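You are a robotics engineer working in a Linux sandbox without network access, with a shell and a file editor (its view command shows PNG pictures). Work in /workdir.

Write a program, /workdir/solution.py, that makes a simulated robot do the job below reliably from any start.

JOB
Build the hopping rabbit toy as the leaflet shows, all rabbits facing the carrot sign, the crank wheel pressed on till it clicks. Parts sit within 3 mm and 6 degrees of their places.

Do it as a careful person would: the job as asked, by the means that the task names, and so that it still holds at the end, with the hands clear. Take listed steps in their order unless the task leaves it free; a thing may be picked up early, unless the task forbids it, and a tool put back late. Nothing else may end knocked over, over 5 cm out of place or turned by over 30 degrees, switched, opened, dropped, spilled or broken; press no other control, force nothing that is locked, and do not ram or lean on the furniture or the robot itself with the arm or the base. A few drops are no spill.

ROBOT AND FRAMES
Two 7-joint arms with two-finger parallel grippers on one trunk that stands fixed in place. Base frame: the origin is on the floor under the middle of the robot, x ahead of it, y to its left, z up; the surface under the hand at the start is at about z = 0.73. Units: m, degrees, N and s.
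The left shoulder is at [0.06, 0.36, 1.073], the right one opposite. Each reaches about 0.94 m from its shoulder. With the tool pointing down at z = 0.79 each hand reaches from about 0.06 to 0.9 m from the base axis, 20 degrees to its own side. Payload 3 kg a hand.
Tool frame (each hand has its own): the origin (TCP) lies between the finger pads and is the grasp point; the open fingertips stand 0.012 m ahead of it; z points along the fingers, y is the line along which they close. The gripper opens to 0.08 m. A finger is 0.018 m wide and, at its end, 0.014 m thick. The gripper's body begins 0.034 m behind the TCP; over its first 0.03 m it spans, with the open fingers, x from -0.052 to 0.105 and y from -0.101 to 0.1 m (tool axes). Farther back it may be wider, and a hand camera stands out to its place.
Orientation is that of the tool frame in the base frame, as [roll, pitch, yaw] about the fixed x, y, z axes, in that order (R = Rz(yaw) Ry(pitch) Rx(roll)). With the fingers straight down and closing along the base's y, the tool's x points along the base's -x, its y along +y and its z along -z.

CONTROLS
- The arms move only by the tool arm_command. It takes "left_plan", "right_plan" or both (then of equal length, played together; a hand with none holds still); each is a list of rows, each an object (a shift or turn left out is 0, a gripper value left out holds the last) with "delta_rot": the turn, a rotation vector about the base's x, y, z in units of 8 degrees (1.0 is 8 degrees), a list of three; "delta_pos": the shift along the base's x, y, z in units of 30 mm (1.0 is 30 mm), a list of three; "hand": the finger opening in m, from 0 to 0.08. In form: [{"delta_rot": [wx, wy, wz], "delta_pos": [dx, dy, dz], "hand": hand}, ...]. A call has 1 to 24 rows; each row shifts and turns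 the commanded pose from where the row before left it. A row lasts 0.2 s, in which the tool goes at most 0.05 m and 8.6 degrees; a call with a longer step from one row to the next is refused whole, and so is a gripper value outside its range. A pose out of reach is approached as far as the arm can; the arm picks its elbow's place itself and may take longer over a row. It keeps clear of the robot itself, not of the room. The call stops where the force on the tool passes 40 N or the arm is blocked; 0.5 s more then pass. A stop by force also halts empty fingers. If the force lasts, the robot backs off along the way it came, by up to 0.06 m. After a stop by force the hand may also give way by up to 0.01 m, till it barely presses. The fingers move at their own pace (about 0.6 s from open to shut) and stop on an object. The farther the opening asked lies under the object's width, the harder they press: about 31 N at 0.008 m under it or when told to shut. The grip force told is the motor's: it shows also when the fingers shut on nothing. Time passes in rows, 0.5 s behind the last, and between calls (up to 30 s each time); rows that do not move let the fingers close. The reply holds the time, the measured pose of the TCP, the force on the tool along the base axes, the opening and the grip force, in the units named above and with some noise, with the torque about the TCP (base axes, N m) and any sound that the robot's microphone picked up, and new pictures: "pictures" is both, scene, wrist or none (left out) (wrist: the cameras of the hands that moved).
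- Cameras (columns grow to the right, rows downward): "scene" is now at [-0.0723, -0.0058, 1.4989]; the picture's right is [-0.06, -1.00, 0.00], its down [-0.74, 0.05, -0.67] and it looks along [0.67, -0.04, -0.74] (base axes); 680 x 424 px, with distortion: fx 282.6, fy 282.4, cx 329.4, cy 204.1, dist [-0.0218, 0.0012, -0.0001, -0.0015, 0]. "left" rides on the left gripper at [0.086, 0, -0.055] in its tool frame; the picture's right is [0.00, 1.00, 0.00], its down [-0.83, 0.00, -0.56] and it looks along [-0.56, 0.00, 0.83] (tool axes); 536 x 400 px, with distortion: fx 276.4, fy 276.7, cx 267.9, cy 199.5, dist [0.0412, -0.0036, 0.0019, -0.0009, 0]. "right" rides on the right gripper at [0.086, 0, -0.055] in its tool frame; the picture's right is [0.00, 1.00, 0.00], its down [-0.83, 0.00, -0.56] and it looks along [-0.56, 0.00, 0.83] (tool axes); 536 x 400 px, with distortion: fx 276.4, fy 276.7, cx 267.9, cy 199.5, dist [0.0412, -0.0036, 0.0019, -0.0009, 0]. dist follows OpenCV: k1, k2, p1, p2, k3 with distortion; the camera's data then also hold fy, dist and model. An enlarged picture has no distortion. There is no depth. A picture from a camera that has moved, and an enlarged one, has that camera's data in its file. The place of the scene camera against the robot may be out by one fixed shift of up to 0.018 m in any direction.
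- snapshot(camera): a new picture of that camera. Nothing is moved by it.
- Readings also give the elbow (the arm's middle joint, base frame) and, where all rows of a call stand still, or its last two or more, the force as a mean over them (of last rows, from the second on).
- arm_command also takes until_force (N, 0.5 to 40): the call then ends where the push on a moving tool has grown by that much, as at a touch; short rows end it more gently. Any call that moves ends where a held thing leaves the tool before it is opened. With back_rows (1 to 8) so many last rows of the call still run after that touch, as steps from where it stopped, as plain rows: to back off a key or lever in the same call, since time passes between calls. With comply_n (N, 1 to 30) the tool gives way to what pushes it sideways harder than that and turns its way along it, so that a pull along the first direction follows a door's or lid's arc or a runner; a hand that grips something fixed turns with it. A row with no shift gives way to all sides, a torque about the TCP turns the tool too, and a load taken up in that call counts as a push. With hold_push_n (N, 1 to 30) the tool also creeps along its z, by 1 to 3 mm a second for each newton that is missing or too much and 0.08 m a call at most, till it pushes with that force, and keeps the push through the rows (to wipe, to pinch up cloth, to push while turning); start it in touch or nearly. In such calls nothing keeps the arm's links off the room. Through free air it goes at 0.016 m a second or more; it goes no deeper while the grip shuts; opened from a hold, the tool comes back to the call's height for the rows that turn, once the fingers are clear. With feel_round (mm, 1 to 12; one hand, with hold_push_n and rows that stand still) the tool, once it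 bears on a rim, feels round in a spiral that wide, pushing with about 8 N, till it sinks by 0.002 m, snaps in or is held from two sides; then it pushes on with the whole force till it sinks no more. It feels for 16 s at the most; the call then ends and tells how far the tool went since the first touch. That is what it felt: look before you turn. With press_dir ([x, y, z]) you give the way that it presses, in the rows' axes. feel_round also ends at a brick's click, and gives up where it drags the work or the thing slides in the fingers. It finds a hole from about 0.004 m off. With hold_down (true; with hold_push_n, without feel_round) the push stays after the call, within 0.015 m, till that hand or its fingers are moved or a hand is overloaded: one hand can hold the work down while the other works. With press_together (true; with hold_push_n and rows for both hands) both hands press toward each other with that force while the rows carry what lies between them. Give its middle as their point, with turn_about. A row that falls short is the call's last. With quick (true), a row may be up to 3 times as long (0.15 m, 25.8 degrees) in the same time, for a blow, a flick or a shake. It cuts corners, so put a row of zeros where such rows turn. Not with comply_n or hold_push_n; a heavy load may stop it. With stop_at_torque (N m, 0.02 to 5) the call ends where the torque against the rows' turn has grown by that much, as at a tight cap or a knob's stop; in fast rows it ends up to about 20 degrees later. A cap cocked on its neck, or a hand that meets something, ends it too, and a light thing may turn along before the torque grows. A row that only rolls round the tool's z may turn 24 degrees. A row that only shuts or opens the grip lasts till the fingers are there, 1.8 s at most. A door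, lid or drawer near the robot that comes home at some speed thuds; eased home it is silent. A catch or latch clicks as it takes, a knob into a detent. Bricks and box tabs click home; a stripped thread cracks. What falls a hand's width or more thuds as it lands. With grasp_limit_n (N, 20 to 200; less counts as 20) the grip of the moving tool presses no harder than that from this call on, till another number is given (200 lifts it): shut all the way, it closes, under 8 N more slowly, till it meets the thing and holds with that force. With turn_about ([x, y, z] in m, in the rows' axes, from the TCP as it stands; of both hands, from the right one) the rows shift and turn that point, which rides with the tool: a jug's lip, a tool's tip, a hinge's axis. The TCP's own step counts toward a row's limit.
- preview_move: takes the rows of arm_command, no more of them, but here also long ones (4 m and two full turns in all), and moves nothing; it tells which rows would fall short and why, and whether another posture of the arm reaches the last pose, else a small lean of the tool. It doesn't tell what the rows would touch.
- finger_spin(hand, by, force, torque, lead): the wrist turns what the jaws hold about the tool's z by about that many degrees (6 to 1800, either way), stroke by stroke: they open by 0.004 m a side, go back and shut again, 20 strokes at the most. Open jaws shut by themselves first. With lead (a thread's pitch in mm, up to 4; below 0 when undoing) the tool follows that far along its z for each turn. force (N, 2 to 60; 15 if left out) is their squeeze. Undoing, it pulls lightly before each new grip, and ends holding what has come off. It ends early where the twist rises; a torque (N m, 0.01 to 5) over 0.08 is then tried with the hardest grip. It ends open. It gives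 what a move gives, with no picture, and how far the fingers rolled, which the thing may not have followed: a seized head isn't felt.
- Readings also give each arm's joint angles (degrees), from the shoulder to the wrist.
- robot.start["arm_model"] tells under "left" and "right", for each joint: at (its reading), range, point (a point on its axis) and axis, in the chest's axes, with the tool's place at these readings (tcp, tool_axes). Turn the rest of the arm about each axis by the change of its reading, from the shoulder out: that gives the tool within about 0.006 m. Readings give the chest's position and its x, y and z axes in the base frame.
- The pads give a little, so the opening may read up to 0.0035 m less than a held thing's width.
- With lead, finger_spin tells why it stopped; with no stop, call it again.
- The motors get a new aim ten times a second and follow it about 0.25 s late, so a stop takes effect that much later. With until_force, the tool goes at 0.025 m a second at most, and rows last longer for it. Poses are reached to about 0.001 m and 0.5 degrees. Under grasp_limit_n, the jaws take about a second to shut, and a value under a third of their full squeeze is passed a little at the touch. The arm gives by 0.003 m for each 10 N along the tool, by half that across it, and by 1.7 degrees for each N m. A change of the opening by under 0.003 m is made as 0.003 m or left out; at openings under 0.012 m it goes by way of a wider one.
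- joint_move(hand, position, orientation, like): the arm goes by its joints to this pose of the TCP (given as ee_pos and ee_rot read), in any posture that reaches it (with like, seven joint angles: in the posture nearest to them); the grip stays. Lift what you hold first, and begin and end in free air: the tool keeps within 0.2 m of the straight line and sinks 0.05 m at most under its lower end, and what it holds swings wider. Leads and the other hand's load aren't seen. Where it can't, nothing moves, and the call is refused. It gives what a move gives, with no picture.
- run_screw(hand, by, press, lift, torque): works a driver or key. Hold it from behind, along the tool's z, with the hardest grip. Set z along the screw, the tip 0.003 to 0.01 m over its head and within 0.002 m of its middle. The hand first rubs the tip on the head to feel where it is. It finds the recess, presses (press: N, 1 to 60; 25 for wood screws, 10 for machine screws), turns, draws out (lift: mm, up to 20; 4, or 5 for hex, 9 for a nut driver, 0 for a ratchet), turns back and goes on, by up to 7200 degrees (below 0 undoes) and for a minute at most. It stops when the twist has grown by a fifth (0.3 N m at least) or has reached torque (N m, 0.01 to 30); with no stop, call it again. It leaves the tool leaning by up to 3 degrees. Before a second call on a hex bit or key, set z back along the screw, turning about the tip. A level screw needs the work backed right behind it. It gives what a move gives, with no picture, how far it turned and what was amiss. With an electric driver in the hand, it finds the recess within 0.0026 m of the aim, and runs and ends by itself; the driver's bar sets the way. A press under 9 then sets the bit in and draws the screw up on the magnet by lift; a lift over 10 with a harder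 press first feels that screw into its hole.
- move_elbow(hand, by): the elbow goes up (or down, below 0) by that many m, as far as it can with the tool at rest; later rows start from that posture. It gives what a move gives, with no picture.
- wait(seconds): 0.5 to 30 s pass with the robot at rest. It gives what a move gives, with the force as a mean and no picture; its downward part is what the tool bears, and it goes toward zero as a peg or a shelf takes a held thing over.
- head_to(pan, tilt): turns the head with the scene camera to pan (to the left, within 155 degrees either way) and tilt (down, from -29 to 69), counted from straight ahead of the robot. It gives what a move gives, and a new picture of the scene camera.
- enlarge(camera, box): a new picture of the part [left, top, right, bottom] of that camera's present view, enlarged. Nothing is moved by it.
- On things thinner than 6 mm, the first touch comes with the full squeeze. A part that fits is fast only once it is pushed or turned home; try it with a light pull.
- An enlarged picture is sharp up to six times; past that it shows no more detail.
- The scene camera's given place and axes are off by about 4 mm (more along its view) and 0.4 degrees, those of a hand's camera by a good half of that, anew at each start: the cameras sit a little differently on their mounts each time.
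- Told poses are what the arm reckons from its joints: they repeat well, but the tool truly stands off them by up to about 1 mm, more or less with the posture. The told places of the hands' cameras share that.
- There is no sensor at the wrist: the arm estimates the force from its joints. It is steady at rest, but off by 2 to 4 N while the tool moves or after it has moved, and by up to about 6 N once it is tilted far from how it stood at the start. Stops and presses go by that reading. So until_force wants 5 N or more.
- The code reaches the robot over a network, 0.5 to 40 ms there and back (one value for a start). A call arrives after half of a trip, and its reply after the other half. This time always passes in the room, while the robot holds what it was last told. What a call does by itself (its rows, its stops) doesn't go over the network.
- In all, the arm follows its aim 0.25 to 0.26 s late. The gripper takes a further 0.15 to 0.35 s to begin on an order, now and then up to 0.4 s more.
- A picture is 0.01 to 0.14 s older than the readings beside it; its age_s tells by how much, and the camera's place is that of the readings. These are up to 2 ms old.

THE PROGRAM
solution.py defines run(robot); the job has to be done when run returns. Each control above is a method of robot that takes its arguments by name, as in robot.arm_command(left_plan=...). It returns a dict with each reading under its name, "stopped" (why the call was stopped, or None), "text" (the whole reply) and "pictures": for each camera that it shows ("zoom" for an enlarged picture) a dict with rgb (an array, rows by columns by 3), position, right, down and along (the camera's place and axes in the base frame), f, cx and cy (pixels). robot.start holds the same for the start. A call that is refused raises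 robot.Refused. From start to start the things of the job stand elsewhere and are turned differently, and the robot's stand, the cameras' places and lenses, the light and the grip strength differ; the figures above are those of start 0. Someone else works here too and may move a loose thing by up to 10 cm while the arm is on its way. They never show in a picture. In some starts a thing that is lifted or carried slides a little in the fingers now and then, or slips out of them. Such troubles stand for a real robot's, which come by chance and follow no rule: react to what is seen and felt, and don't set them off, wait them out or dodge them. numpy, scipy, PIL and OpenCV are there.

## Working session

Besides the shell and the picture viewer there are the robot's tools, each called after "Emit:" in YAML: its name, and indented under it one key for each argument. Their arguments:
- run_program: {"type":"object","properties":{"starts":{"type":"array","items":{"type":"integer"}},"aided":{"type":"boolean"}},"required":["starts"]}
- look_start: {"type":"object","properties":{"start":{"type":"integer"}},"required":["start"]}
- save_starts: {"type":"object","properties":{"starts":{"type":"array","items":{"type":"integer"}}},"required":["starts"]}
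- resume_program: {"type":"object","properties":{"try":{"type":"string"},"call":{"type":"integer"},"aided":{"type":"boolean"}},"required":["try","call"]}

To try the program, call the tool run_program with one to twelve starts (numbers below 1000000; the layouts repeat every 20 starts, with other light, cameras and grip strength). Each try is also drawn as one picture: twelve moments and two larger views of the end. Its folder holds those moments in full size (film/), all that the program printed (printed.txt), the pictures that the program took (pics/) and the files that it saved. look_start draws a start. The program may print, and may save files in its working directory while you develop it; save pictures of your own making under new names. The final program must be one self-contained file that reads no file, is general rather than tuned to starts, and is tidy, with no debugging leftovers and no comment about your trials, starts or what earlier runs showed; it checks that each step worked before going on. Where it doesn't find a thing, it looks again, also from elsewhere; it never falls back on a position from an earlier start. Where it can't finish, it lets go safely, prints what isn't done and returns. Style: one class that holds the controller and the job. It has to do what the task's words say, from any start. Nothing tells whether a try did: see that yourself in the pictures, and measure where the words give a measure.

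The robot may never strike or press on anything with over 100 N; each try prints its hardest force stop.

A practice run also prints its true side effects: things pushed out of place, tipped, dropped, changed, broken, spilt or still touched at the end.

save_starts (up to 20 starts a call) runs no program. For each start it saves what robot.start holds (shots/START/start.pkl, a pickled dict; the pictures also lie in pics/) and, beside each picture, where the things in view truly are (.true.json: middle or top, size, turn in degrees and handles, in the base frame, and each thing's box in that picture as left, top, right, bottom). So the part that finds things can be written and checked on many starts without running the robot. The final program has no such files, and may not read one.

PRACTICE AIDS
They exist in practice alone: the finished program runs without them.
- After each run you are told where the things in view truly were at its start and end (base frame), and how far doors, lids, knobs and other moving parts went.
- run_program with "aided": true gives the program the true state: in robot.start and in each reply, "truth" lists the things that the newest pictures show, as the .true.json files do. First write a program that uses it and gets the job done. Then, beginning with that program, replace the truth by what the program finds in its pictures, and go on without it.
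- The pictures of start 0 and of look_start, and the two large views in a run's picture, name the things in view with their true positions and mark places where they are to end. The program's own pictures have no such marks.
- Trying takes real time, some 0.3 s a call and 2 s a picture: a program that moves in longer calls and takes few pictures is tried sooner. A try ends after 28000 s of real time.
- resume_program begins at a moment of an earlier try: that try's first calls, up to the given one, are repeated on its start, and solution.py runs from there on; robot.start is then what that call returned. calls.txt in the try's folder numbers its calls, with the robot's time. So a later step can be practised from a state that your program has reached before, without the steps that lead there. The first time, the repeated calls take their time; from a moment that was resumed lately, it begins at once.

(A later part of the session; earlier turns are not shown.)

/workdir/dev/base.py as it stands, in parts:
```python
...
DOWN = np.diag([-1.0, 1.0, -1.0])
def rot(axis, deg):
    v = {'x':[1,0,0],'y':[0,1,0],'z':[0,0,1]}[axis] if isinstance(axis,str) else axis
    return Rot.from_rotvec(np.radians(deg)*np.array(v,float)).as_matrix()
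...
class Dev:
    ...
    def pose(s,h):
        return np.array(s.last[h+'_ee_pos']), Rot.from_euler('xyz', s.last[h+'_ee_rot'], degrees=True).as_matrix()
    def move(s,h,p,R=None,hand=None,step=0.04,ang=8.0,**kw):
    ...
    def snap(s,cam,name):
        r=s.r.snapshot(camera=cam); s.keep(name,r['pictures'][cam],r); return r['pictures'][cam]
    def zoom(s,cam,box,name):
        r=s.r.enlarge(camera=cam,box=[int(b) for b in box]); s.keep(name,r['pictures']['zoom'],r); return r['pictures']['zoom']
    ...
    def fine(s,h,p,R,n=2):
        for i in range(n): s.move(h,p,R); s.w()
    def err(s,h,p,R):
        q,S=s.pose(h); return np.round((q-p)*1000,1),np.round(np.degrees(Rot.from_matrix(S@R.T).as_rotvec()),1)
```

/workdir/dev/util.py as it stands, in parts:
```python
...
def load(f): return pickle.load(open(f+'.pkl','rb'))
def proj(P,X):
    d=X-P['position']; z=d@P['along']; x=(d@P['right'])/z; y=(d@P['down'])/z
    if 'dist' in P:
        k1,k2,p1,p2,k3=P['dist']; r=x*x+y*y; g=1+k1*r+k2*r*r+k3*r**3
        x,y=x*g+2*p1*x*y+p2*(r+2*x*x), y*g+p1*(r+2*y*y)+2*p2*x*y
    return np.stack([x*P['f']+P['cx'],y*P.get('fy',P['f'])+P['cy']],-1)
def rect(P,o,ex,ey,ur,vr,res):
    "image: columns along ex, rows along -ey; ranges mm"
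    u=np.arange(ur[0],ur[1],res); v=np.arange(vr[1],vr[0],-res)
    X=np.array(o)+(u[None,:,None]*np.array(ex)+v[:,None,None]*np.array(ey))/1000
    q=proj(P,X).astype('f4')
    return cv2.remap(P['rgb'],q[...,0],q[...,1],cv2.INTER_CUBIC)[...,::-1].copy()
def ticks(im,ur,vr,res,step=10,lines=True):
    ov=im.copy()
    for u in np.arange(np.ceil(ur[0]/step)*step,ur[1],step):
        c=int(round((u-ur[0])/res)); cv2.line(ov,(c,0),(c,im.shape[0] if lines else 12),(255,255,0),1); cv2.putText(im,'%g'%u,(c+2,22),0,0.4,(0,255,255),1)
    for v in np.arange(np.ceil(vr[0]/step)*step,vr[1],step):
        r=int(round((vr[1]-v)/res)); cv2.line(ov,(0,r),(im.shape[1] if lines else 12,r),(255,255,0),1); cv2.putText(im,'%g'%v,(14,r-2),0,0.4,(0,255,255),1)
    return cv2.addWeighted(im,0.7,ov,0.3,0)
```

View /workdir/pics/m1.png

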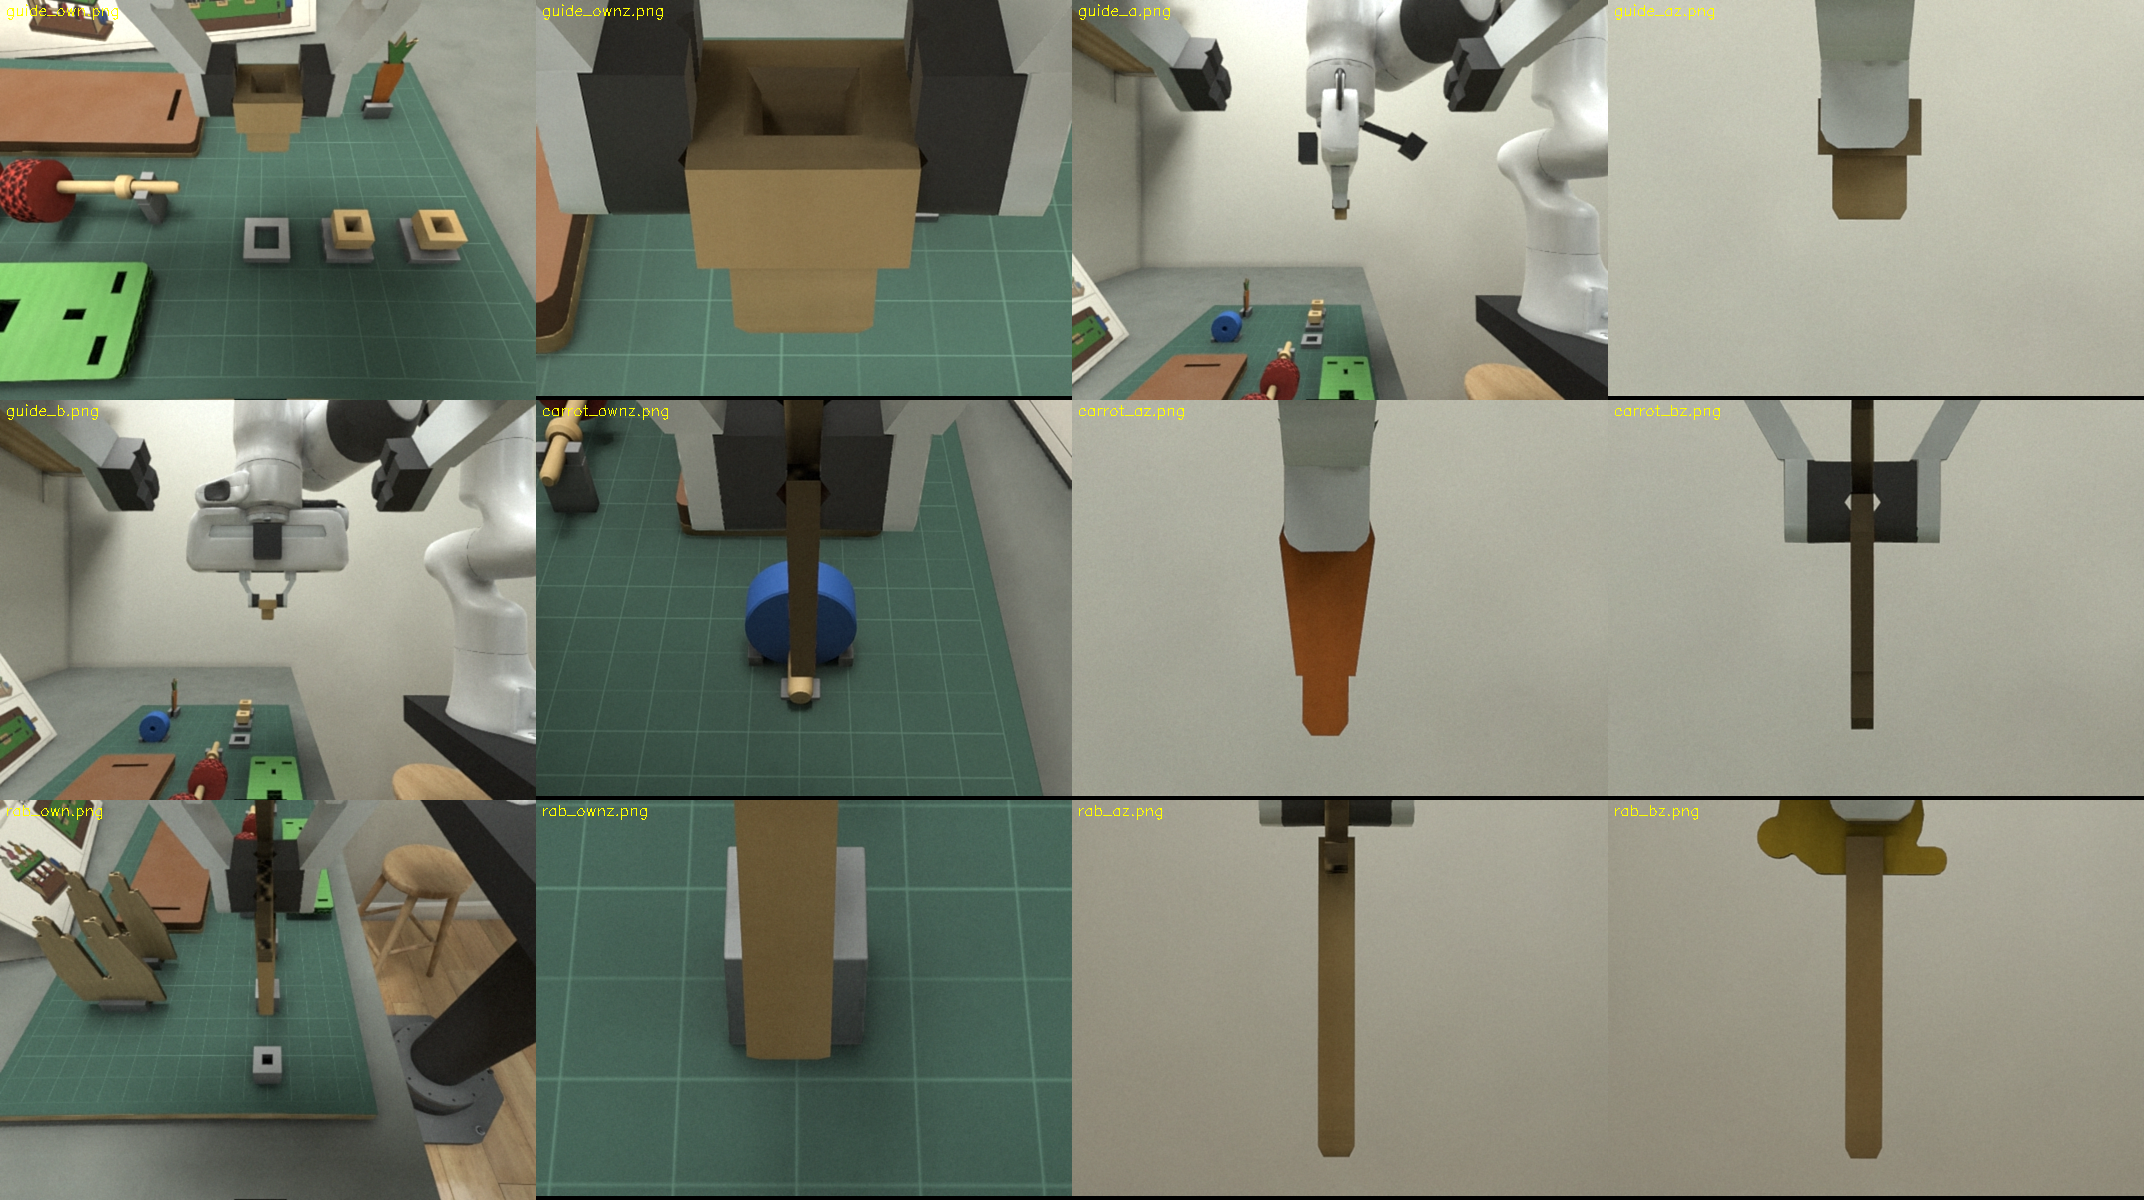

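```bash
cd /workdir; sed -i "s/return np.stack(\[x\*P\['f'\]+P\['cx'\],y\*P.get('fy',P\['f'\])+P\['cy'\]\],-1)/return np.stack([x*P['f']+P['cx']-0.5,y*P.get('fy',P['f'])+P['cy']-0.5],-1)/" dev/util.py; grep -n "np.stack" dev/util.py
cat > dev/meas2.py <<'E'
import sys; sys.path.insert(0,'dev')
from util import *
def pad(ims):
    w=max(i.shape[1] for i in ims); return np.vstack([np.pad(i,((0,4),(0,w-i.shape[1]),(0,0))) for i in ims])
def padh(ims):
    h=max(i.shape[0] for i in ims); return np.hstack([np.pad(i,((0,h-i.shape[0]),(0,4),(0,0))) for i in ims])
def outline(f,o,ex,ur,vr,eps=0.12,res=0.04,th=None):
    P=load(f); im=rect(P,o,ex,[0,0,1],ur,vr,res)
    b=cv2.GaussianBlur(im[...,0],(0,0),2); t,m=cv2.threshold(b,0,255,cv2.THRESH_BINARY_INV+cv2.THRESH_OTSU) if th is None else cv2.threshold(b,th,255,cv2.THRESH_BINARY_INV)
    c=max(cv2.findContours(m,cv2.RETR_LIST,cv2.CHAIN_APPROX_NONE)[0],key=cv2.contourArea)
    c=cv2.approxPolyDP(c,eps/res,True)[:,0]
    print(f,t,[(round(float(ur[0]+u*res),2),round(float(vr[1]-v*res),2)) for u,v in c])
r='runs/009_start0/'
outline(r+'guide_az',[0.5,-0.15+0.008,0.98],[-1,0,0],(-16,16),(-32,-12.5))
outline(r+'carrot_az',[0.5,-0.15+0.0025,0.98],[-1,0,0],(-18,18),(-58,-12.5))
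outline(r+'rab_bz',[0.5,0.18-0.004,1.0],[1,0,0],(-18,18),(-92,-26))
outline('runs/008_start0/wd',[0.566,0.054-0.0025,0.96],[1,0,0],(-43,43),(-87,-45),th=95)
outline('runs/008_start0/we',[0.566,0.054-0.0025,0.96],[1,0,0],(-43,43),(-80,-12),0.25,th=95)
ims=[]
for f,o,ex in ((r+'guide_a',[0.5,-0.15,0.98],[-1,0,0]),(r+'guide_b',[0.5,-0.15,0.98],[-1,0,0])):
    ur,vr=(-130,130),(-30,260); ims.append(ticks(rect(load(f),o,ex,[0,0,1],ur,vr,0.4),ur,vr,0.4,20))
ur,vr=(-25,25),(-30,25)
a=ticks(rect(load(r+'guide_az'),[0.5,-0.15+0.011,0.98],[-1,0,0],[0,0,1],ur,vr,0.1),ur,vr,0.1,5)
b=ticks(rect(load(r+'carrot_bz'),[0.5,-0.15+0.009,0.98],[-1,0,0],[0,0,1],ur,vr,0.1),ur,vr,0.1,5)
ur,vr=(-28,28),(-28,32)
c=ticks(rect(load(r+'rab_bz2'),[0.5,0.18-0.0025,1.0],[1,0,0],[0,0,1],ur,vr,0.1),ur,vr,0.1,5)
cv2.imwrite('pics/t.png',pad([padh(ims),padh([a,b,c])]))
E
python3 dev/meas2.py
```

```text
9:    return np.stack([x*P['f']+P['cx']-0.5,y*P.get('fy',P['f'])+P['cy']-0.5],-1)
runs/009_start0/guide_az 115.0 [(-7.92, -12.5), (-7.92, -21.22), (-6.48, -23.74), (5.8, -23.82), (6.68, -23.66), (8.0, -21.38), (8.04, -12.5)]
runs/009_start0/carrot_az 86.0 [(-11.04, -12.5), (-8.24, -36.02), (-8.0, -36.42), (-7.04, -36.42), (-6.68, -36.74), (-6.76, -46.62), (-4.76, -49.46), (1.0, -49.54), (2.2, -48.14), (3.16, -46.58), (3.28, -36.7), (3.48, -36.5), (4.6, -36.54), (4.8, -36.38), (8.2, -12.5)]
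runs/009_start0/rab_bz 90.0 [(-6.24, -26.0), (-6.36, -83.2), (-5.12, -85.52), (0.16, -85.6), (0.48, -85.48), (1.64, -83.16), (1.68, -26.0)]
runs/008_start0/wd 95.0 [(-40.44, -45.0), (-40.88, -77.6), (-22.96, -77.84), (-22.8, -78.0), (-22.88, -85.4), (-21.84, -86.96), (20.4, -86.96), (21.24, -85.68), (21.28, -78.64), (21.52, -78.12), (39.28, -78.12), (39.6, -45.0)]
runs/008_start0/we 95.0 [(-33.28, -12.0), (-40.28, -37.52), (-40.72, -77.56), (-23.0, -77.68), (-22.72, -79.96), (21.16, -79.96), (21.28, -78.4), (21.88, -77.96), (39.16, -78.0), (39.48, -37.84), (32.96, -12.0), (9.56, -12.0), (8.24, -14.8), (5.68, -16.32), (4.32, -16.36), (3.96, -42.44), (3.4, -42.8), (-4.44, -42.72), (-4.76, -42.32), (-4.64, -16.12), (-6.76, -15.88), (-9.0, -13.76), (-9.56, -12.0)]
```

View /workdir/pics/t.png

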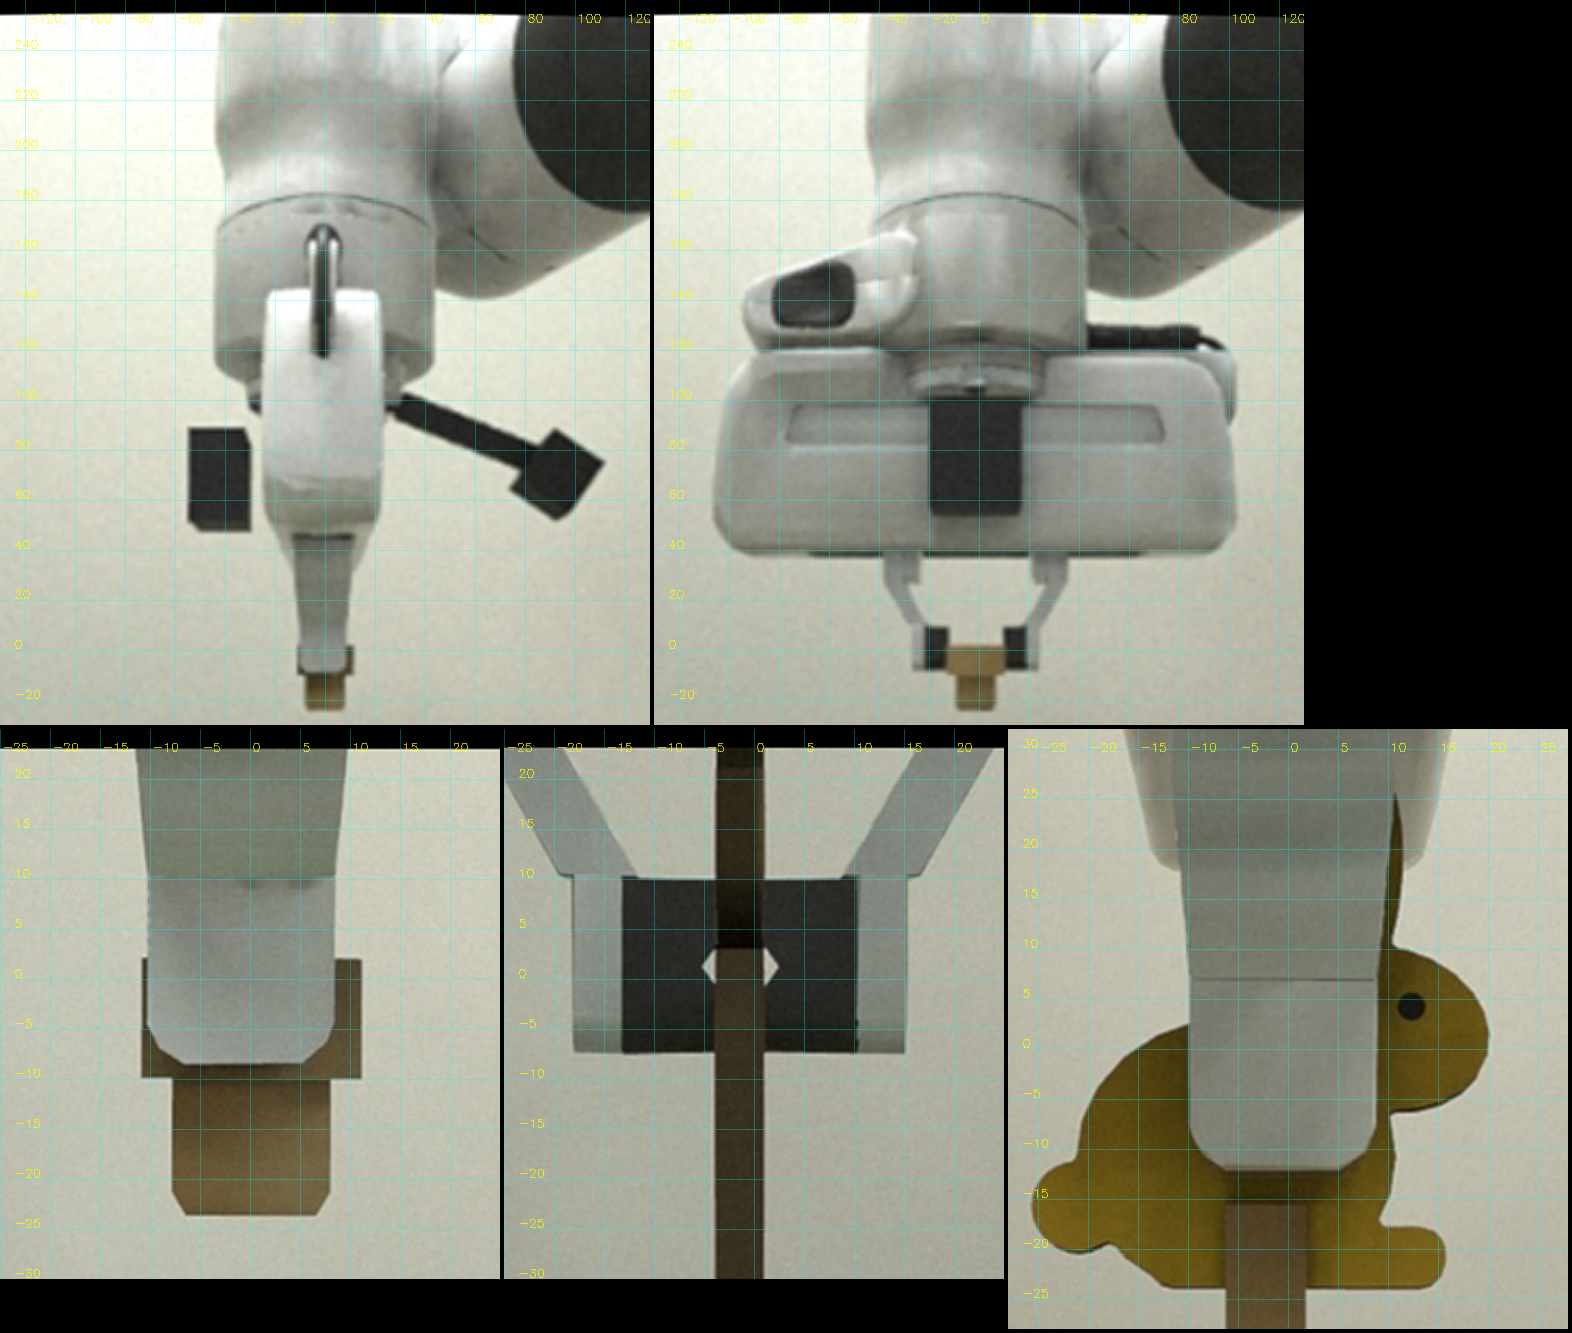

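```bash
cd /workdir
cat > dev/e7.py <<'E'
def run(robot):
    d=Dev(robot)
    d.move('right',[0.45,-0.45,1.05],DOWN)
    d.move('left',[0.68,0.1,0.95],DOWN); d.w()
    p0=np.array([0.68,0.1,0.95]); d.fine('left',p0,DOWN,1)
    p0=d.pose('left')[0]; c=np.zeros(3)
    def st(v,n=1,w=[0,0,0],**kw):
        nonlocal c
        v=np.array(v,float); c=c+v
        d.last=robot.arm_command(left_plan=[{'delta_pos':list(v/30/n),'delta_rot':list(np.array(w)/8/n)}]*n,**kw); a=d.err('left',p0,DOWN)[0]; d.w(); e=d.err('left',p0,DOWN)
        print('cmd',np.round(c,2),'got',a,e[0],'err',np.round(e[0]-c,1),e[1],d.last['left_joint angles'])
    for i in range(16): st([0,0.15,0])
    for i in range(16): st([0,-0.15,0])
    for i in range(8): st([0,0,-3])
    for i in range(8): st([0,0,3],4)
    for i in range(6): st([0,0,-3],4,until_force=10)
    for i in range(10): st([0,0,0],1,[0.1,0,0])
    for th in (0,20,30,40):
        R=rot('y',-th)@DOWN
        d.move('left',[0.6,0.0,0.97],R); d.move('left',[0.80,-0.17,0.95],R); d.w()
        print(th,d.last['left_ee_pos'],d.last['left_ee_rot'],d.last['left_joint angles'],d.last['stopped'],d.last['left_force'])
    print(d.last['text'])
    print(robot.preview_move(left_plan=[{'delta_pos':[1,0,0]}]*3))
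E
cat dev/base.py dev/e7.py > solution.py
```

```text
(no output)
```

Emit:
run_program:
  starts: [12]
  aided: true

```text
start 12: the program ran to its end; ended at 151 s after 146 calls; force stops 0; side effects: none; picture: runs/010_start12/film.png
truly, at the start (base frame, m): end wall middle [0.785, 0.14, 0.804], turned -90.0 degrees; end wall middle [0.785, 0.195, 0.804], turned -90.0 degrees; cam shaft middle [0.67, -0.057, 0.779], turned -146.0 degrees; grass deck middle [0.593, -0.05, 0.765], turned -90.0 degrees; guide block middle [0.645, -0.235, 0.763], turned -90.0 degrees; white hopping rabbit middle [0.645, 0.121, 0.807], turned -90.0 degrees; guide block middle [0.645, -0.29, 0.763], turned -90.0 degrees; pink hopping rabbit middle [0.645, 0.193, 0.807], turned -90.0 degrees; guide block middle [0.645, -0.345, 0.763], turned -90.0 degrees; yellow hopping rabbit middle [0.645, 0.265, 0.807], turned -90.0 degrees; carrot sign middle [0.785, -0.34, 0.787], turned -90.0 degrees; crank wheel middle [0.785, -0.259, 0.772], turned 163.0 degrees; cam toy board middle [0.715, -0.05, 0.757], turned -90.0 degrees; toy plinth middle [0.775, -0.05, 0.759], turned -90.0 degrees
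truly, at the end (base frame, m): end wall middle [0.785, 0.14, 0.804], turned -90.0 degrees; end wall middle [0.785, 0.195, 0.804], turned -90.0 degrees; cam shaft middle [0.67, -0.057, 0.779], turned -146.0 degrees; grass deck middle [0.593, -0.05, 0.765], turned -90.0 degrees; guide block middle [0.645, -0.235, 0.763], turned -90.0 degrees; white hopping rabbit middle [0.645, 0.121, 0.807], turned -90.0 degrees; guide block middle [0.645, -0.29, 0.763], turned -90.0 degrees; pink hopping rabbit middle [0.645, 0.193, 0.807], turned -90.0 degrees; guide block middle [0.645, -0.345, 0.763], turned -90.0 degrees; yellow hopping rabbit middle [0.645, 0.265, 0.807], turned -90.0 degrees; carrot sign middle [0.785, -0.34, 0.787], turned -90.0 degrees; crank wheel middle [0.785, -0.259, 0.772], turned 163.0 degrees; toy plinth middle [0.775, -0.05, 0.759], turned -90.0 degrees; cam toy board middle [0.715, -0.05, 0.757], turned -90.0 degrees; cam toy leaflet middle [1.038, -0.134, 0.863], turned -88.0 degrees
hand would fall short: row 1, 2, 3 (row 1: the arm is stretched; short by 0.029 m and 0.0 degrees; no clear posture reaches the last pose from here)', 'left hand would fall short': 'row 1, 2, 3 (row 1: the arm is stretched; short by 0.029 m and 0.0 degrees; no clear posture reaches the last pose from here)', 'truth': [{'name': 'end wall', 'centre': [0.785, 0.14, 0.804], 'size': [0.005, 0.08, 0.108], 'yaw': -90.0, 'tilt': 0, 'foot_top_z': [0.75, 0.858]}, {'name': 'end wall', 'centre': [0.785, 0.195, 0.804], 'size': [0.005, 0.08, 0.108], 'yaw': -90.0, 'tilt': 0, 'foot_top_z': [0.75, 0.858]}, {'name': 'cam shaft', 'centre': [0.67, -0.057, 0.779], 'size': [0.05, 0.052, 0.238], 'yaw': -146.0, 'tilt': 90, 'foot_top_z': [0.754, 0.804]}, {'name': 'grass deck', 'centre': [0.593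, -0.05, 0.765], 'size': [0.228, 0.058, 0.01], 'yaw': -90.0, 'tilt': 0, 'foot_top_z': [0.76, 0.77]}, {'name': 'guide block', 'centre': [0.645, -0.235, 0.763], 'size': [0.022, 0.022, 0.026], 'yaw': -90.0, 'tilt': 0, 'foot_top_z': [0.75, 0.776]}, {'name': 'white hopping rabbit', 'centre': [0.645, 0.121, 0.807], 'size': [0.045, 0.008, 0.114], 'yaw': -90.0, 'tilt': 0, 'foot_top_z': [0.75, 0.864]}, {'name': 'guide block', 'centre': [0.645, -0.29, 0.763], 'size': [0.022, 0.022, 0.026], 'yaw': -90.0, 'tilt': 0, 'foot_top_z': [0.75, 0.776]}, {'name': 'pink hopping rabbit', 'centre': [0.645, 0.193, 0.807], 'size': [0.045, 0.008, 0.114], 'yaw': -90.0, 'tilt': 0, 'foot_top_z': [0.75, 0.864]}, {'name': 'guide block', 'centre': [0.645, -0.345, 0.763], 'size': [0.022, 0.022, 0.026], 'yaw': -90.0, 'tilt': 0, 'foot_top_z': [0.75, 0.776]}, {'name': 'yellow hopping rabbit', 'centre': [0.645, 0.265, 0.807], 'size': [0.045, 0.008, 0.114], 'yaw': -90.0, 'tilt': 0, 'foot_top_z': [0.75, 0.864]}, {'name': 'carrot sign', 'centre': [0.785, -0.34, 0.787], 'size': [0.022, 0.005, 0.074], 'yaw': -90.0, 'tilt': 0, 'foot_top_z': [0.75, 0.824]}, {'name': 'crank wheel', 'centre': [0.785, -0.259, 0.772], 'size': [0.043, 0.043, 0.039], 'yaw': 163.0, 'tilt': 90, 'foot_top_z': [0.75, 0.793]}, {'name': 'toy plinth', 'centre': [0.775, -0.05, 0.759], 'size': [0.25, 0.1, 0.018], 'yaw': -90.0, 'tilt': 0, 'foot_top_z': [0.75, 0.768]}, {'name': 'cam toy board', 'centre': [0.715, -0.05, 0.757], 'size': [0.7, 0.32, 0.054], 'yaw': -90.0, 'tilt': 0, 'foot_top_z': [0.73, 0.784]}, {'name': 'cam toy leaflet', 'centre': [1.038, -0.134, 0.863], 'size': [0.42, 0.193, 0.265], 'yaw': -88.0, 'tilt': 0, 'foot_top_z': [0.73, 0.995]}], 'pictures': {}}
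```

```bash
cd /workdir; head -68 runs/010_start12/printed.txt | cut -c1-150 | sed 's/got.*err/err/' | awk 'NR<=32 && NR%2==0 || NR>32'
```

```text
cmd [0.  0.3 0. ] err [ 0.  -0.3  0. ] [ 0. -0. -0.] [16.1, 28.8, 7.7, 96.6, -4.5, 54.9, 25.4]
cmd [0.  0.6 0. ] err [ 0.  -0.6  0. ] [ 0. -0. -0.] [16.1, 28.8, 7.7, 96.6, -4.5, 54.9, 25.4]
cmd [0.  0.9 0. ] err [ 0.  -0.9  0. ] [ 0. -0. -0.] [16.1, 28.8, 7.7, 96.6, -4.5, 54.9, 25.4]
cmd [0.  1.2 0. ] err [ 0.  -1.2  0. ] [ 0. -0. -0.] [16.1, 28.8, 7.7, 96.6, -4.5, 54.9, 25.4]
cmd [0.  1.5 0. ] err [-0.2 -0.4  0.3] [ 0. -0. -0.] [16.0, 28.7, 7.7, 96.7, -4.5, 54.9, 25.4]
cmd [0.  1.8 0. ] err [-0.2 -0.7  0.3] [ 0. -0. -0.] [16.0, 28.7, 7.7, 96.7, -4.5, 54.9, 25.4]
cmd [0.  2.1 0. ] err [-0.2 -1.   0.3] [ 0. -0. -0.] [16.0, 28.7, 7.7, 96.7, -4.5, 54.9, 25.4]
cmd [0.  2.4 0. ] err [-0.2 -1.3  0.3] [ 0. -0. -0.] [16.0, 28.7, 7.7, 96.7, -4.5, 54.9, 25.4]
cmd [0.  2.1 0. ] err [-0.2 -1.   0.3] [ 0. -0. -0.] [16.0, 28.7, 7.7, 96.7, -4.5, 54.9, 25.4]
cmd [0.  1.8 0. ] err [-0.2 -0.7  0.3] [ 0. -0. -0.] [16.0, 28.7, 7.7, 96.7, -4.5, 54.9, 25.4]
cmd [0.  1.5 0. ] err [-0.2 -0.4  0.3] [ 0. -0. -0.] [16.0, 28.7, 7.7, 96.7, -4.5, 54.9, 25.4]
cmd [0.  1.2 0. ] err [-0.2 -0.1  0.3] [ 0. -0. -0.] [16.0, 28.7, 7.7, 96.7, -4.5, 54.9, 25.4]
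cmd [0.  0.9 0. ] err [ 0.  -0.5  0.1] [ 0. -0. -0.] [16.1, 28.8, 7.7, 96.6, -4.5, 54.9, 25.4]
cmd [0.  0.6 0. ] err [ 0.  -0.2  0.1] [ 0. -0. -0.] [16.1, 28.8, 7.7, 96.6, -4.5, 54.9, 25.4]
cmd [0.  0.3 0. ] err [0.  0.1 0.1] [ 0. -0. -0.] [16.1, 28.8, 7.7, 96.6, -4.5, 54.9, 25.4]
cmd [0. 0. 0.] err [0.  0.4 0.1] [ 0. -0. -0.] [16.1, 28.8, 7.7, 96.6, -4.5, 54.9, 25.4]
cmd [ 0.  0. -3.] err [ 0.  -0.1  0.1] [ 0. -0. -0.] [16.1, 29.0, 7.7, 96.7, -4.5, 54.6, 25.5]
cmd [ 0.  0. -6.] err [ 0.  -0.   0.7] [ 0. -0. -0.] [16.1, 29.2, 7.6, 96.8, -4.6, 54.3, 25.5]
cmd [ 0.  0. -9.] err [0.1 0.1 0.5] [ 0. -0. -0.] [16.2, 29.5, 7.6, 96.9, -4.6, 54.0, 25.5]
cmd [  0.   0. -12.] err [ 0.2 -0.2  0.2] [ 0. -0. -0.] [16.2, 29.8, 7.6, 97.0, -4.6, 53.6, 25.5]
cmd [  0.   0. -15.] err [-0.5 -0.   0.6] [ 0. -0. -0.] [16.2, 29.9, 7.6, 97.2, -4.7, 53.2, 25.6]
cmd [  0.   0. -18.] err [-0.3 -0.   0.4] [ 0. -0. -0.] [16.2, 30.1, 7.5, 97.3, -4.7, 52.9, 25.6]
cmd [  0.   0. -21.] err [-0.3  0.1  0.3] [ 0. -0. -0.] [16.2, 30.4, 7.5, 97.4, -4.7, 52.6, 25.6]
cmd [  0.   0. -24.] err [-0.1 -0.2  0.7] [ 0. -0. -0.] [16.3, 30.6, 7.5, 97.4, -4.8, 52.3, 25.6]
cmd [  0.   0. -21.] err [-0.2 -0.   0.3] [ 0. -0. -0.] [16.2, 30.4, 7.5, 97.4, -4.7, 52.6, 25.6]
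cmd [  0.   0. -18.] err [-0.5  0.1  0.5] [ 0. -0. -0.] [16.2, 30.1, 7.5, 97.3, -4.7, 52.9, 25.6]
cmd [  0.   0. -15.] err [-0.6 -0.   0.8] [ 0. -0. -0.] [16.2, 29.8, 7.6, 97.2, -4.7, 53.3, 25.6]
cmd [  0.   0. -12.] err [-0.4  0.1  1.3] [ 0. -0. -0.] [16.2, 29.6, 7.6, 97.1, -4.6, 53.6, 25.5]
cmd [ 0.  0. -9.] err [-0.3  0.2  1.2] [ 0. -0. -0.] [16.2, 29.4, 7.6, 97.0, -4.6, 54.0, 25.5]
cmd [ 0.  0. -6.] err [-0.5  0.3  1.4] [ 0. -0. -0.] [16.2, 29.1, 7.6, 96.9, -4.5, 54.3, 25.5]
cmd [ 0.  0. -3.] err [-0.6  0.4  1.7] [ 0. -0. -0.] [16.1, 28.8, 7.6, 96.8, -4.5, 54.7, 25.4]
cmd [0. 0. 0.] err [ 0.  -0.   1.8] [ 0. -0. -0.] [16.2, 28.7, 7.7, 96.5, -4.4, 55.1, 25.4]
cmd [ 0.  0. -3.] err [ 0.  -0.   2.2] [ 0. -0. -0.] [16.2, 28.9, 7.6, 96.6, -4.5, 54.8, 25.5]
cmd [ 0.  0. -6.] err [ 0.  -0.1  1.8] [ 0. -0. -0.] [16.2, 29.1, 7.6, 96.7, -4.5, 54.5, 25.5]
cmd [ 0.  0. -9.] err [-0.2 -0.3  1.9] [ 0. -0. -0.] [16.2, 29.4, 7.6, 96.8, -4.6, 54.1, 25.5]
cmd [  0.   0. -12.] err [ 0.1 -0.4  1.3] [ 0. -0. -0.] [16.2, 29.7, 7.6, 96.9, -4.6, 53.7, 25.5]
cmd [  0.   0. -15.] err [ 0.2 -0.2  1.3] [ 0. -0. -0.] [16.3, 29.9, 7.5, 97.0, -4.6, 53.4, 25.6]
cmd [  0.   0. -18.] err [ 0.  -0.5  0.9] [ 0. -0. -0.] [16.3, 30.2, 7.5, 97.2, -4.7, 53.0, 25.6]
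cmd [  0.   0. -18.] err [ 0.  -0.5  0.8] [ 0. -0. -0.] [16.3, 30.2, 7.5, 97.2, -4.7, 53.0, 25.6]
cmd [  0.   0. -18.] err [ 0.  -0.5  0.8] [ 0. -0. -0.] [16.3, 30.2, 7.5, 97.2, -4.7, 53.0, 25.6]
cmd [  0.   0. -18.] err [ 0.  -0.5  0.8] [ 0. -0. -0.] [16.3, 30.2, 7.5, 97.2, -4.7, 53.0, 25.6]
cmd [  0.   0. -18.] err [ 0.  -0.6  0.8] [ 0.5  0.1 -0. ] [16.6, 30.3, 7.3, 96.9, -5.1, 53.4, 26.0]
cmd [  0.   0. -18.] err [ 0.  -0.6  0.8] [ 0.5  0.1 -0. ] [16.6, 30.3, 7.3, 96.9, -5.1, 53.4, 26.0]
cmd [  0.   0. -18.] err [ 0.  -0.6  0.8] [ 0.5  0.1 -0. ] [16.6, 30.3, 7.3, 96.9, -5.1, 53.4, 26.0]
cmd [  0.   0. -18.] err [ 0.  -0.6  0.8] [ 0.5  0.1 -0. ] [16.6, 30.3, 7.3, 96.9, -5.1, 53.4, 26.0]
cmd [  0.   0. -18.] err [ 0.  -0.6  0.8] [ 0.5  0.1 -0. ] [16.6, 30.3, 7.3, 96.9, -5.1, 53.4, 26.0]
cmd [  0.   0. -18.] err [ 0.  -0.7  0.8] [ 1.   0.1 -0. ] [16.8, 30.4, 7.1, 96.7, -5.6, 53.7, 26.3]
cmd [  0.   0. -18.] err [ 0.  -0.7  0.8] [ 1.   0.1 -0. ] [16.8, 30.4, 7.1, 96.7, -5.6, 53.7, 26.3]
0 [0.7166, -0.0996, 0.9578] [-179.9, -0.1, -179.7] [32.9, 68.9, 7.8, 25.4, -7.2, 85.9, 36.5] None [-0.4, 0.0, -1.5]
20 [0.761, -0.1371, 0.9531] [179.9, 20.3, 179.8] [37.6, 69.7, 0.3, 29.6, -13.8, 65.1, 41.5] None [-0.5, 0.7, -0.5]
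30 [0.7786, -0.1515, 0.9523] [180.0, 30.1, -180.0] [39.4, 73.9, -3.2, 25.5, -18.1, 57.9, 45.8] None [0.7, -0.5, 0.2]
40 [0.7927, -0.1637, 0.9506] [180.0, 40.2, -179.9] [41.3, 75.6, -8.5, 26.5, -23.0, 48.9, 52.3] None [-0.1, -1.1, 0.6]
```

```bash
cd /workdir
cat > dev/e8.py <<'E'
def run(robot):
    d=Dev(robot)
    B=np.array([t for t in robot.start['truth'] if t['name']=='cam toy board'][0]['centre']); B[2]=0
    def P(x,y,z): return B+[x,y,z]
    def both(pl,pr,hand=None):
        a=np.array(pl)-d.pose('left')[0]; b=np.array(pr)-d.pose('right')[0]
        n=int(max(np.linalg.norm(a),np.linalg.norm(b))/0.045)+1
        e={} if hand is None else {'hand':hand}
        d.last=robot.arm_command(left_plan=[{'delta_pos':list(a/n/0.03),**e}]*n+[{}]*2,right_plan=[{'delta_pos':list(b/n/0.03),**e}]*n+[{}]*2)
    both([0.42,0.48,1.05],[0.42,-0.48,1.05])
    d.snap('scene','scene')
    d.zoom('scene',[260,60,420,200],'leaf')
    both(P(-0.05,0.2,0.97),P(-0.05,-0.2,0.97))
    for h in ('left','right'):
        d.snap(h,h+'_open'); d.zoom(h,[70,270,190,360],h+'_o1'); d.zoom(h,[346,270,466,360],h+'_o2')
    print(d.last['left_finger_gap'],d.last['right_finger_gap'])
    d.last=robot.arm_command(left_plan=[{'hand':0.0}],right_plan=[{'hand':0.0}]); d.w()
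    print(d.last['left_finger_gap'],d.last['right_finger_gap'])
    for h in ('left','right'):
        d.snap(h,h+'_shut'); d.zoom(h,[200,270,336,370],h+'_s1')
    pickle.dump(dict(B=B,last={k:v for k,v in d.last.items() if k!='pictures'}),open('info.pkl','wb'))
E
cat dev/base.py dev/e8.py > solution.py
```

```text
(no output)
```

Emit:
run_program:
  starts: [3,11,25,47]
  aided: true

```text
start 3: the program ran to its end; ended at 8 s after 16 calls; force stops 0; side effects: none; picture: runs/011_start3/film.png
truly, at the start (base frame, m): end wall middle [0.585, 0.09, 0.804], turned -90.0 degrees; end wall middle [0.585, 0.145, 0.804], turned -90.0 degrees; cam shaft middle [0.47, -0.107, 0.779], turned -146.0 degrees; grass deck middle [0.393, -0.1, 0.765], turned -90.0 degrees; guide block middle [0.445, -0.285, 0.763], turned -90.0 degrees; white hopping rabbit middle [0.445, 0.07, 0.807], turned -90.0 degrees; guide block middle [0.445, -0.34, 0.763], turned -90.0 degrees; pink hopping rabbit middle [0.445, 0.142, 0.807], turned -90.0 degrees; guide block middle [0.445, -0.395, 0.763], turned -90.0 degrees; yellow hopping rabbit middle [0.445, 0.214, 0.807], turned -90.0 degrees; carrot sign middle [0.585, -0.39, 0.787], turned -90.0 degrees; crank wheel middle [0.585, -0.309, 0.772], turned 163.0 degrees; toy plinth middle [0.575, -0.1, 0.759], turned -90.0 degrees; cam toy board middle [0.515, -0.1, 0.757], turned -90.0 degrees; cam toy leaflet middle [0.817, -0.119, 0.863], turned -96.0 degrees
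truly, at the end (base frame, m): end wall middle [0.585, 0.09, 0.804], turned -90.0 degrees; end wall middle [0.585, 0.145, 0.804], turned -90.0 degrees; cam shaft middle [0.47, -0.107, 0.779], turned -146.0 degrees; grass deck middle [0.393, -0.1, 0.765], turned -90.0 degrees; guide block middle [0.445, -0.285, 0.763], turned -90.0 degrees; white hopping rabbit middle [0.445, 0.07, 0.807], turned -90.0 degrees; guide block middle [0.445, -0.34, 0.763], turned -90.0 degrees; pink hopping rabbit middle [0.445, 0.142, 0.807], turned -90.0 degrees; guide block middle [0.445, -0.395, 0.763], turned -90.0 degrees; yellow hopping rabbit middle [0.445, 0.214, 0.807], turned -90.0 degrees; carrot sign middle [0.585, -0.39, 0.787], turned -90.0 degrees; crank wheel middle [0.585, -0.309, 0.772], turned 163.0 degrees; cam toy board middle [0.515, -0.1, 0.757], turned -90.0 degrees; toy plinth middle [0.575, -0.1, 0.759], turned -90.0 degrees; cam toy leaflet middle [0.817, -0.119, 0.863], turned -96.0 degrees
0.0801 0.0801
0.0 0.0

start 11: the program ran to its end; ended at 9 s after 16 calls; force stops 0; side effects: none; picture: runs/011_start11/film.png
truly, at the start (base frame, m): end wall middle [0.785, 0.24, 0.804], turned -90.0 degrees; end wall middle [0.785, 0.295, 0.804], turned -90.0 degrees; cam shaft middle [0.67, 0.043, 0.779], turned -146.0 degrees; grass deck middle [0.593, 0.05, 0.765], turned -90.0 degrees; guide block middle [0.645, -0.135, 0.763], turned -90.0 degrees; white hopping rabbit middle [0.645, 0.22, 0.807], turned -90.0 degrees; guide block middle [0.645, -0.19, 0.763], turned -90.0 degrees; pink hopping rabbit middle [0.645, 0.292, 0.807], turned -90.0 degrees; guide block middle [0.645, -0.245, 0.763], turned -90.0 degrees; yellow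 hopping rabbit middle [0.645, 0.364, 0.807], turned -90.0 degrees; carrot sign middle [0.785, -0.24, 0.787], turned -90.0 degrees; crank wheel middle [0.785, -0.16, 0.772], turned 163.0 degrees; toy plinth middle [0.775, 0.05, 0.759], turned -90.0 degrees; cam toy board middle [0.715, 0.05, 0.757], turned -90.0 degrees
truly, at the end (base frame, m): end wall middle [0.785, 0.24, 0.804], turned -90.0 degrees; end wall middle [0.785, 0.295, 0.804], turned -90.0 degrees; cam shaft middle [0.67, 0.043, 0.779], turned -146.0 degrees; grass deck middle [0.593, 0.05, 0.765], turned -90.0 degrees; guide block middle [0.645, -0.135, 0.763], turned -90.0 degrees; white hopping rabbit middle [0.645, 0.22, 0.807], turned -90.0 degrees; guide block middle [0.645, -0.19, 0.763], turned -90.0 degrees; pink hopping rabbit middle [0.645, 0.292, 0.807], turned -90.0 degrees; guide block middle [0.645, -0.245, 0.763], turned -90.0 degrees; yellow hopping rabbit middle [0.645, 0.364, 0.807], turned -90.0 degrees; carrot sign middle [0.785, -0.24, 0.787], turned -90.0 degrees; crank wheel middle [0.785, -0.16, 0.772], turned 163.0 degrees; cam toy board middle [0.715, 0.05, 0.757], turned -90.0 degrees; toy plinth middle [0.775, 0.05, 0.759], turned -90.0 degrees; cam toy leaflet middle [1.04, -0.008, 0.863], turned -89.0 degrees
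0.0799 0.0799
0.0 0.0

start 25: the program ran to its end; ended at 8 s after 16 calls; force stops 0; side effects: none; picture: runs/011_start25/film.png
truly, at the start (base frame, m): end wall middle [0.635, 0.14, 0.804], turned -90.0 degrees; end wall middle [0.635, 0.195, 0.804], turned -90.0 degrees; cam shaft middle [0.52, -0.057, 0.779], turned -146.0 degrees; grass deck middle [0.443, -0.05, 0.765], turned -90.0 degrees; guide block middle [0.495, -0.235, 0.763], turned -90.0 degrees; white hopping rabbit middle [0.495, 0.12, 0.807], turned -90.0 degrees; guide block middle [0.495, -0.29, 0.763], turned -90.0 degrees; pink hopping rabbit middle [0.495, 0.192, 0.807], turned -90.0 degrees; guide block middle [0.495, -0.345, 0.763], turned -90.0 degrees; yellow hopping rabbit middle [0.495, 0.264, 0.807], turned -90.0 degrees; carrot sign middle [0.635, -0.34, 0.787], turned -90.0 degrees; crank wheel middle [0.635, -0.26, 0.772], turned 163.0 degrees; cam toy board middle [0.565, -0.05, 0.757], turned -90.0 degrees; toy plinth middle [0.625, -0.05, 0.759], turned -90.0 degrees; cam toy leaflet middle [0.885, 0.055, 0.863], turned -95.0 degrees
truly, at the end (base frame, m): end wall middle [0.635, 0.14, 0.804], turned -90.0 degrees; end wall middle [0.635, 0.195, 0.804], turned -90.0 degrees; cam shaft middle [0.52, -0.057, 0.779], turned -146.0 degrees; grass deck middle [0.443, -0.05, 0.765], turned -90.0 degrees; guide block middle [0.495, -0.235, 0.763], turned -90.0 degrees; white hopping rabbit middle [0.495, 0.12, 0.807], turned -90.0 degrees; guide block middle [0.495, -0.29, 0.763], turned -90.0 degrees; pink hopping rabbit middle [0.495, 0.192, 0.807], turned -90.0 degrees; guide block middle [0.495, -0.345, 0.763], turned -90.0 degrees; yellow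 hopping rabbit middle [0.495, 0.264, 0.807], turned -90.0 degrees; carrot sign middle [0.635, -0.34, 0.787], turned -90.0 degrees; crank wheel middle [0.635, -0.26, 0.772], turned 163.0 degrees; cam toy board middle [0.565, -0.05, 0.757], turned -90.0 degrees; toy plinth middle [0.625, -0.05, 0.759], turned -90.0 degrees; cam toy leaflet middle [0.885, 0.055, 0.863], turned -95.0 degrees
0.08 0.08
0.0 0.0

start 47: the program ran to its end; ended at 8 s after 16 calls; force stops 0; side effects: none; picture: runs/011_start47/film.png
truly, at the start (base frame, m): end wall middle [0.735, 0.19, 0.804], turned -90.0 degrees; end wall middle [0.735, 0.245, 0.804], turned -90.0 degrees; cam shaft middle [0.62, -0.007, 0.779], turned -146.0 degrees; grass deck middle [0.543, 0.0, 0.765], turned -90.0 degrees; guide block middle [0.595, -0.185, 0.763], turned -90.0 degrees; white hopping rabbit middle [0.595, 0.171, 0.807], turned -90.0 degrees; guide block middle [0.595, -0.24, 0.763], turned -90.0 degrees; pink hopping rabbit middle [0.595, 0.243, 0.807], turned -90.0 degrees; guide block middle [0.595, -0.295, 0.763], turned -90.0 degrees; yellow hopping rabbit middle [0.595, 0.315, 0.807], turned -90.0 degrees; carrot sign middle [0.735, -0.29, 0.787], turned -90.0 degrees; crank wheel middle [0.735, -0.209, 0.772], turned 163.0 degrees; toy plinth middle [0.725, 0.0, 0.759], turned -90.0 degrees; cam toy board middle [0.665, 0.0, 0.757], turned -90.0 degrees; cam toy leaflet middle [0.955, -0.018, 0.863], turned -89.0 degrees
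truly, at the end (base frame, m): end wall middle [0.735, 0.19, 0.804], turned -90.0 degrees; end wall middle [0.735, 0.245, 0.804], turned -90.0 degrees; cam shaft middle [0.62, -0.007, 0.779], turned -146.0 degrees; grass deck middle [0.543, 0.0, 0.765], turned -90.0 degrees; guide block middle [0.595, -0.185, 0.763], turned -90.0 degrees; white hopping rabbit middle [0.595, 0.171, 0.807], turned -90.0 degrees; guide block middle [0.595, -0.24, 0.763], turned -90.0 degrees; pink hopping rabbit middle [0.595, 0.243, 0.807], turned -90.0 degrees; guide block middle [0.595, -0.295, 0.763], turned -90.0 degrees; yellow hopping rabbit middle [0.595, 0.315, 0.807], turned -90.0 degrees; carrot sign middle [0.735, -0.29, 0.787], turned -90.0 degrees; crank wheel middle [0.735, -0.209, 0.772], turned 163.0 degrees; cam toy board middle [0.665, 0.0, 0.757], turned -90.0 degrees; toy plinth middle [0.725, 0.0, 0.759], turned -90.0 degrees; cam toy leaflet middle [0.955, -0.018, 0.863], turned -89.0 degrees
0.08 0.08
0.0 0.0
```

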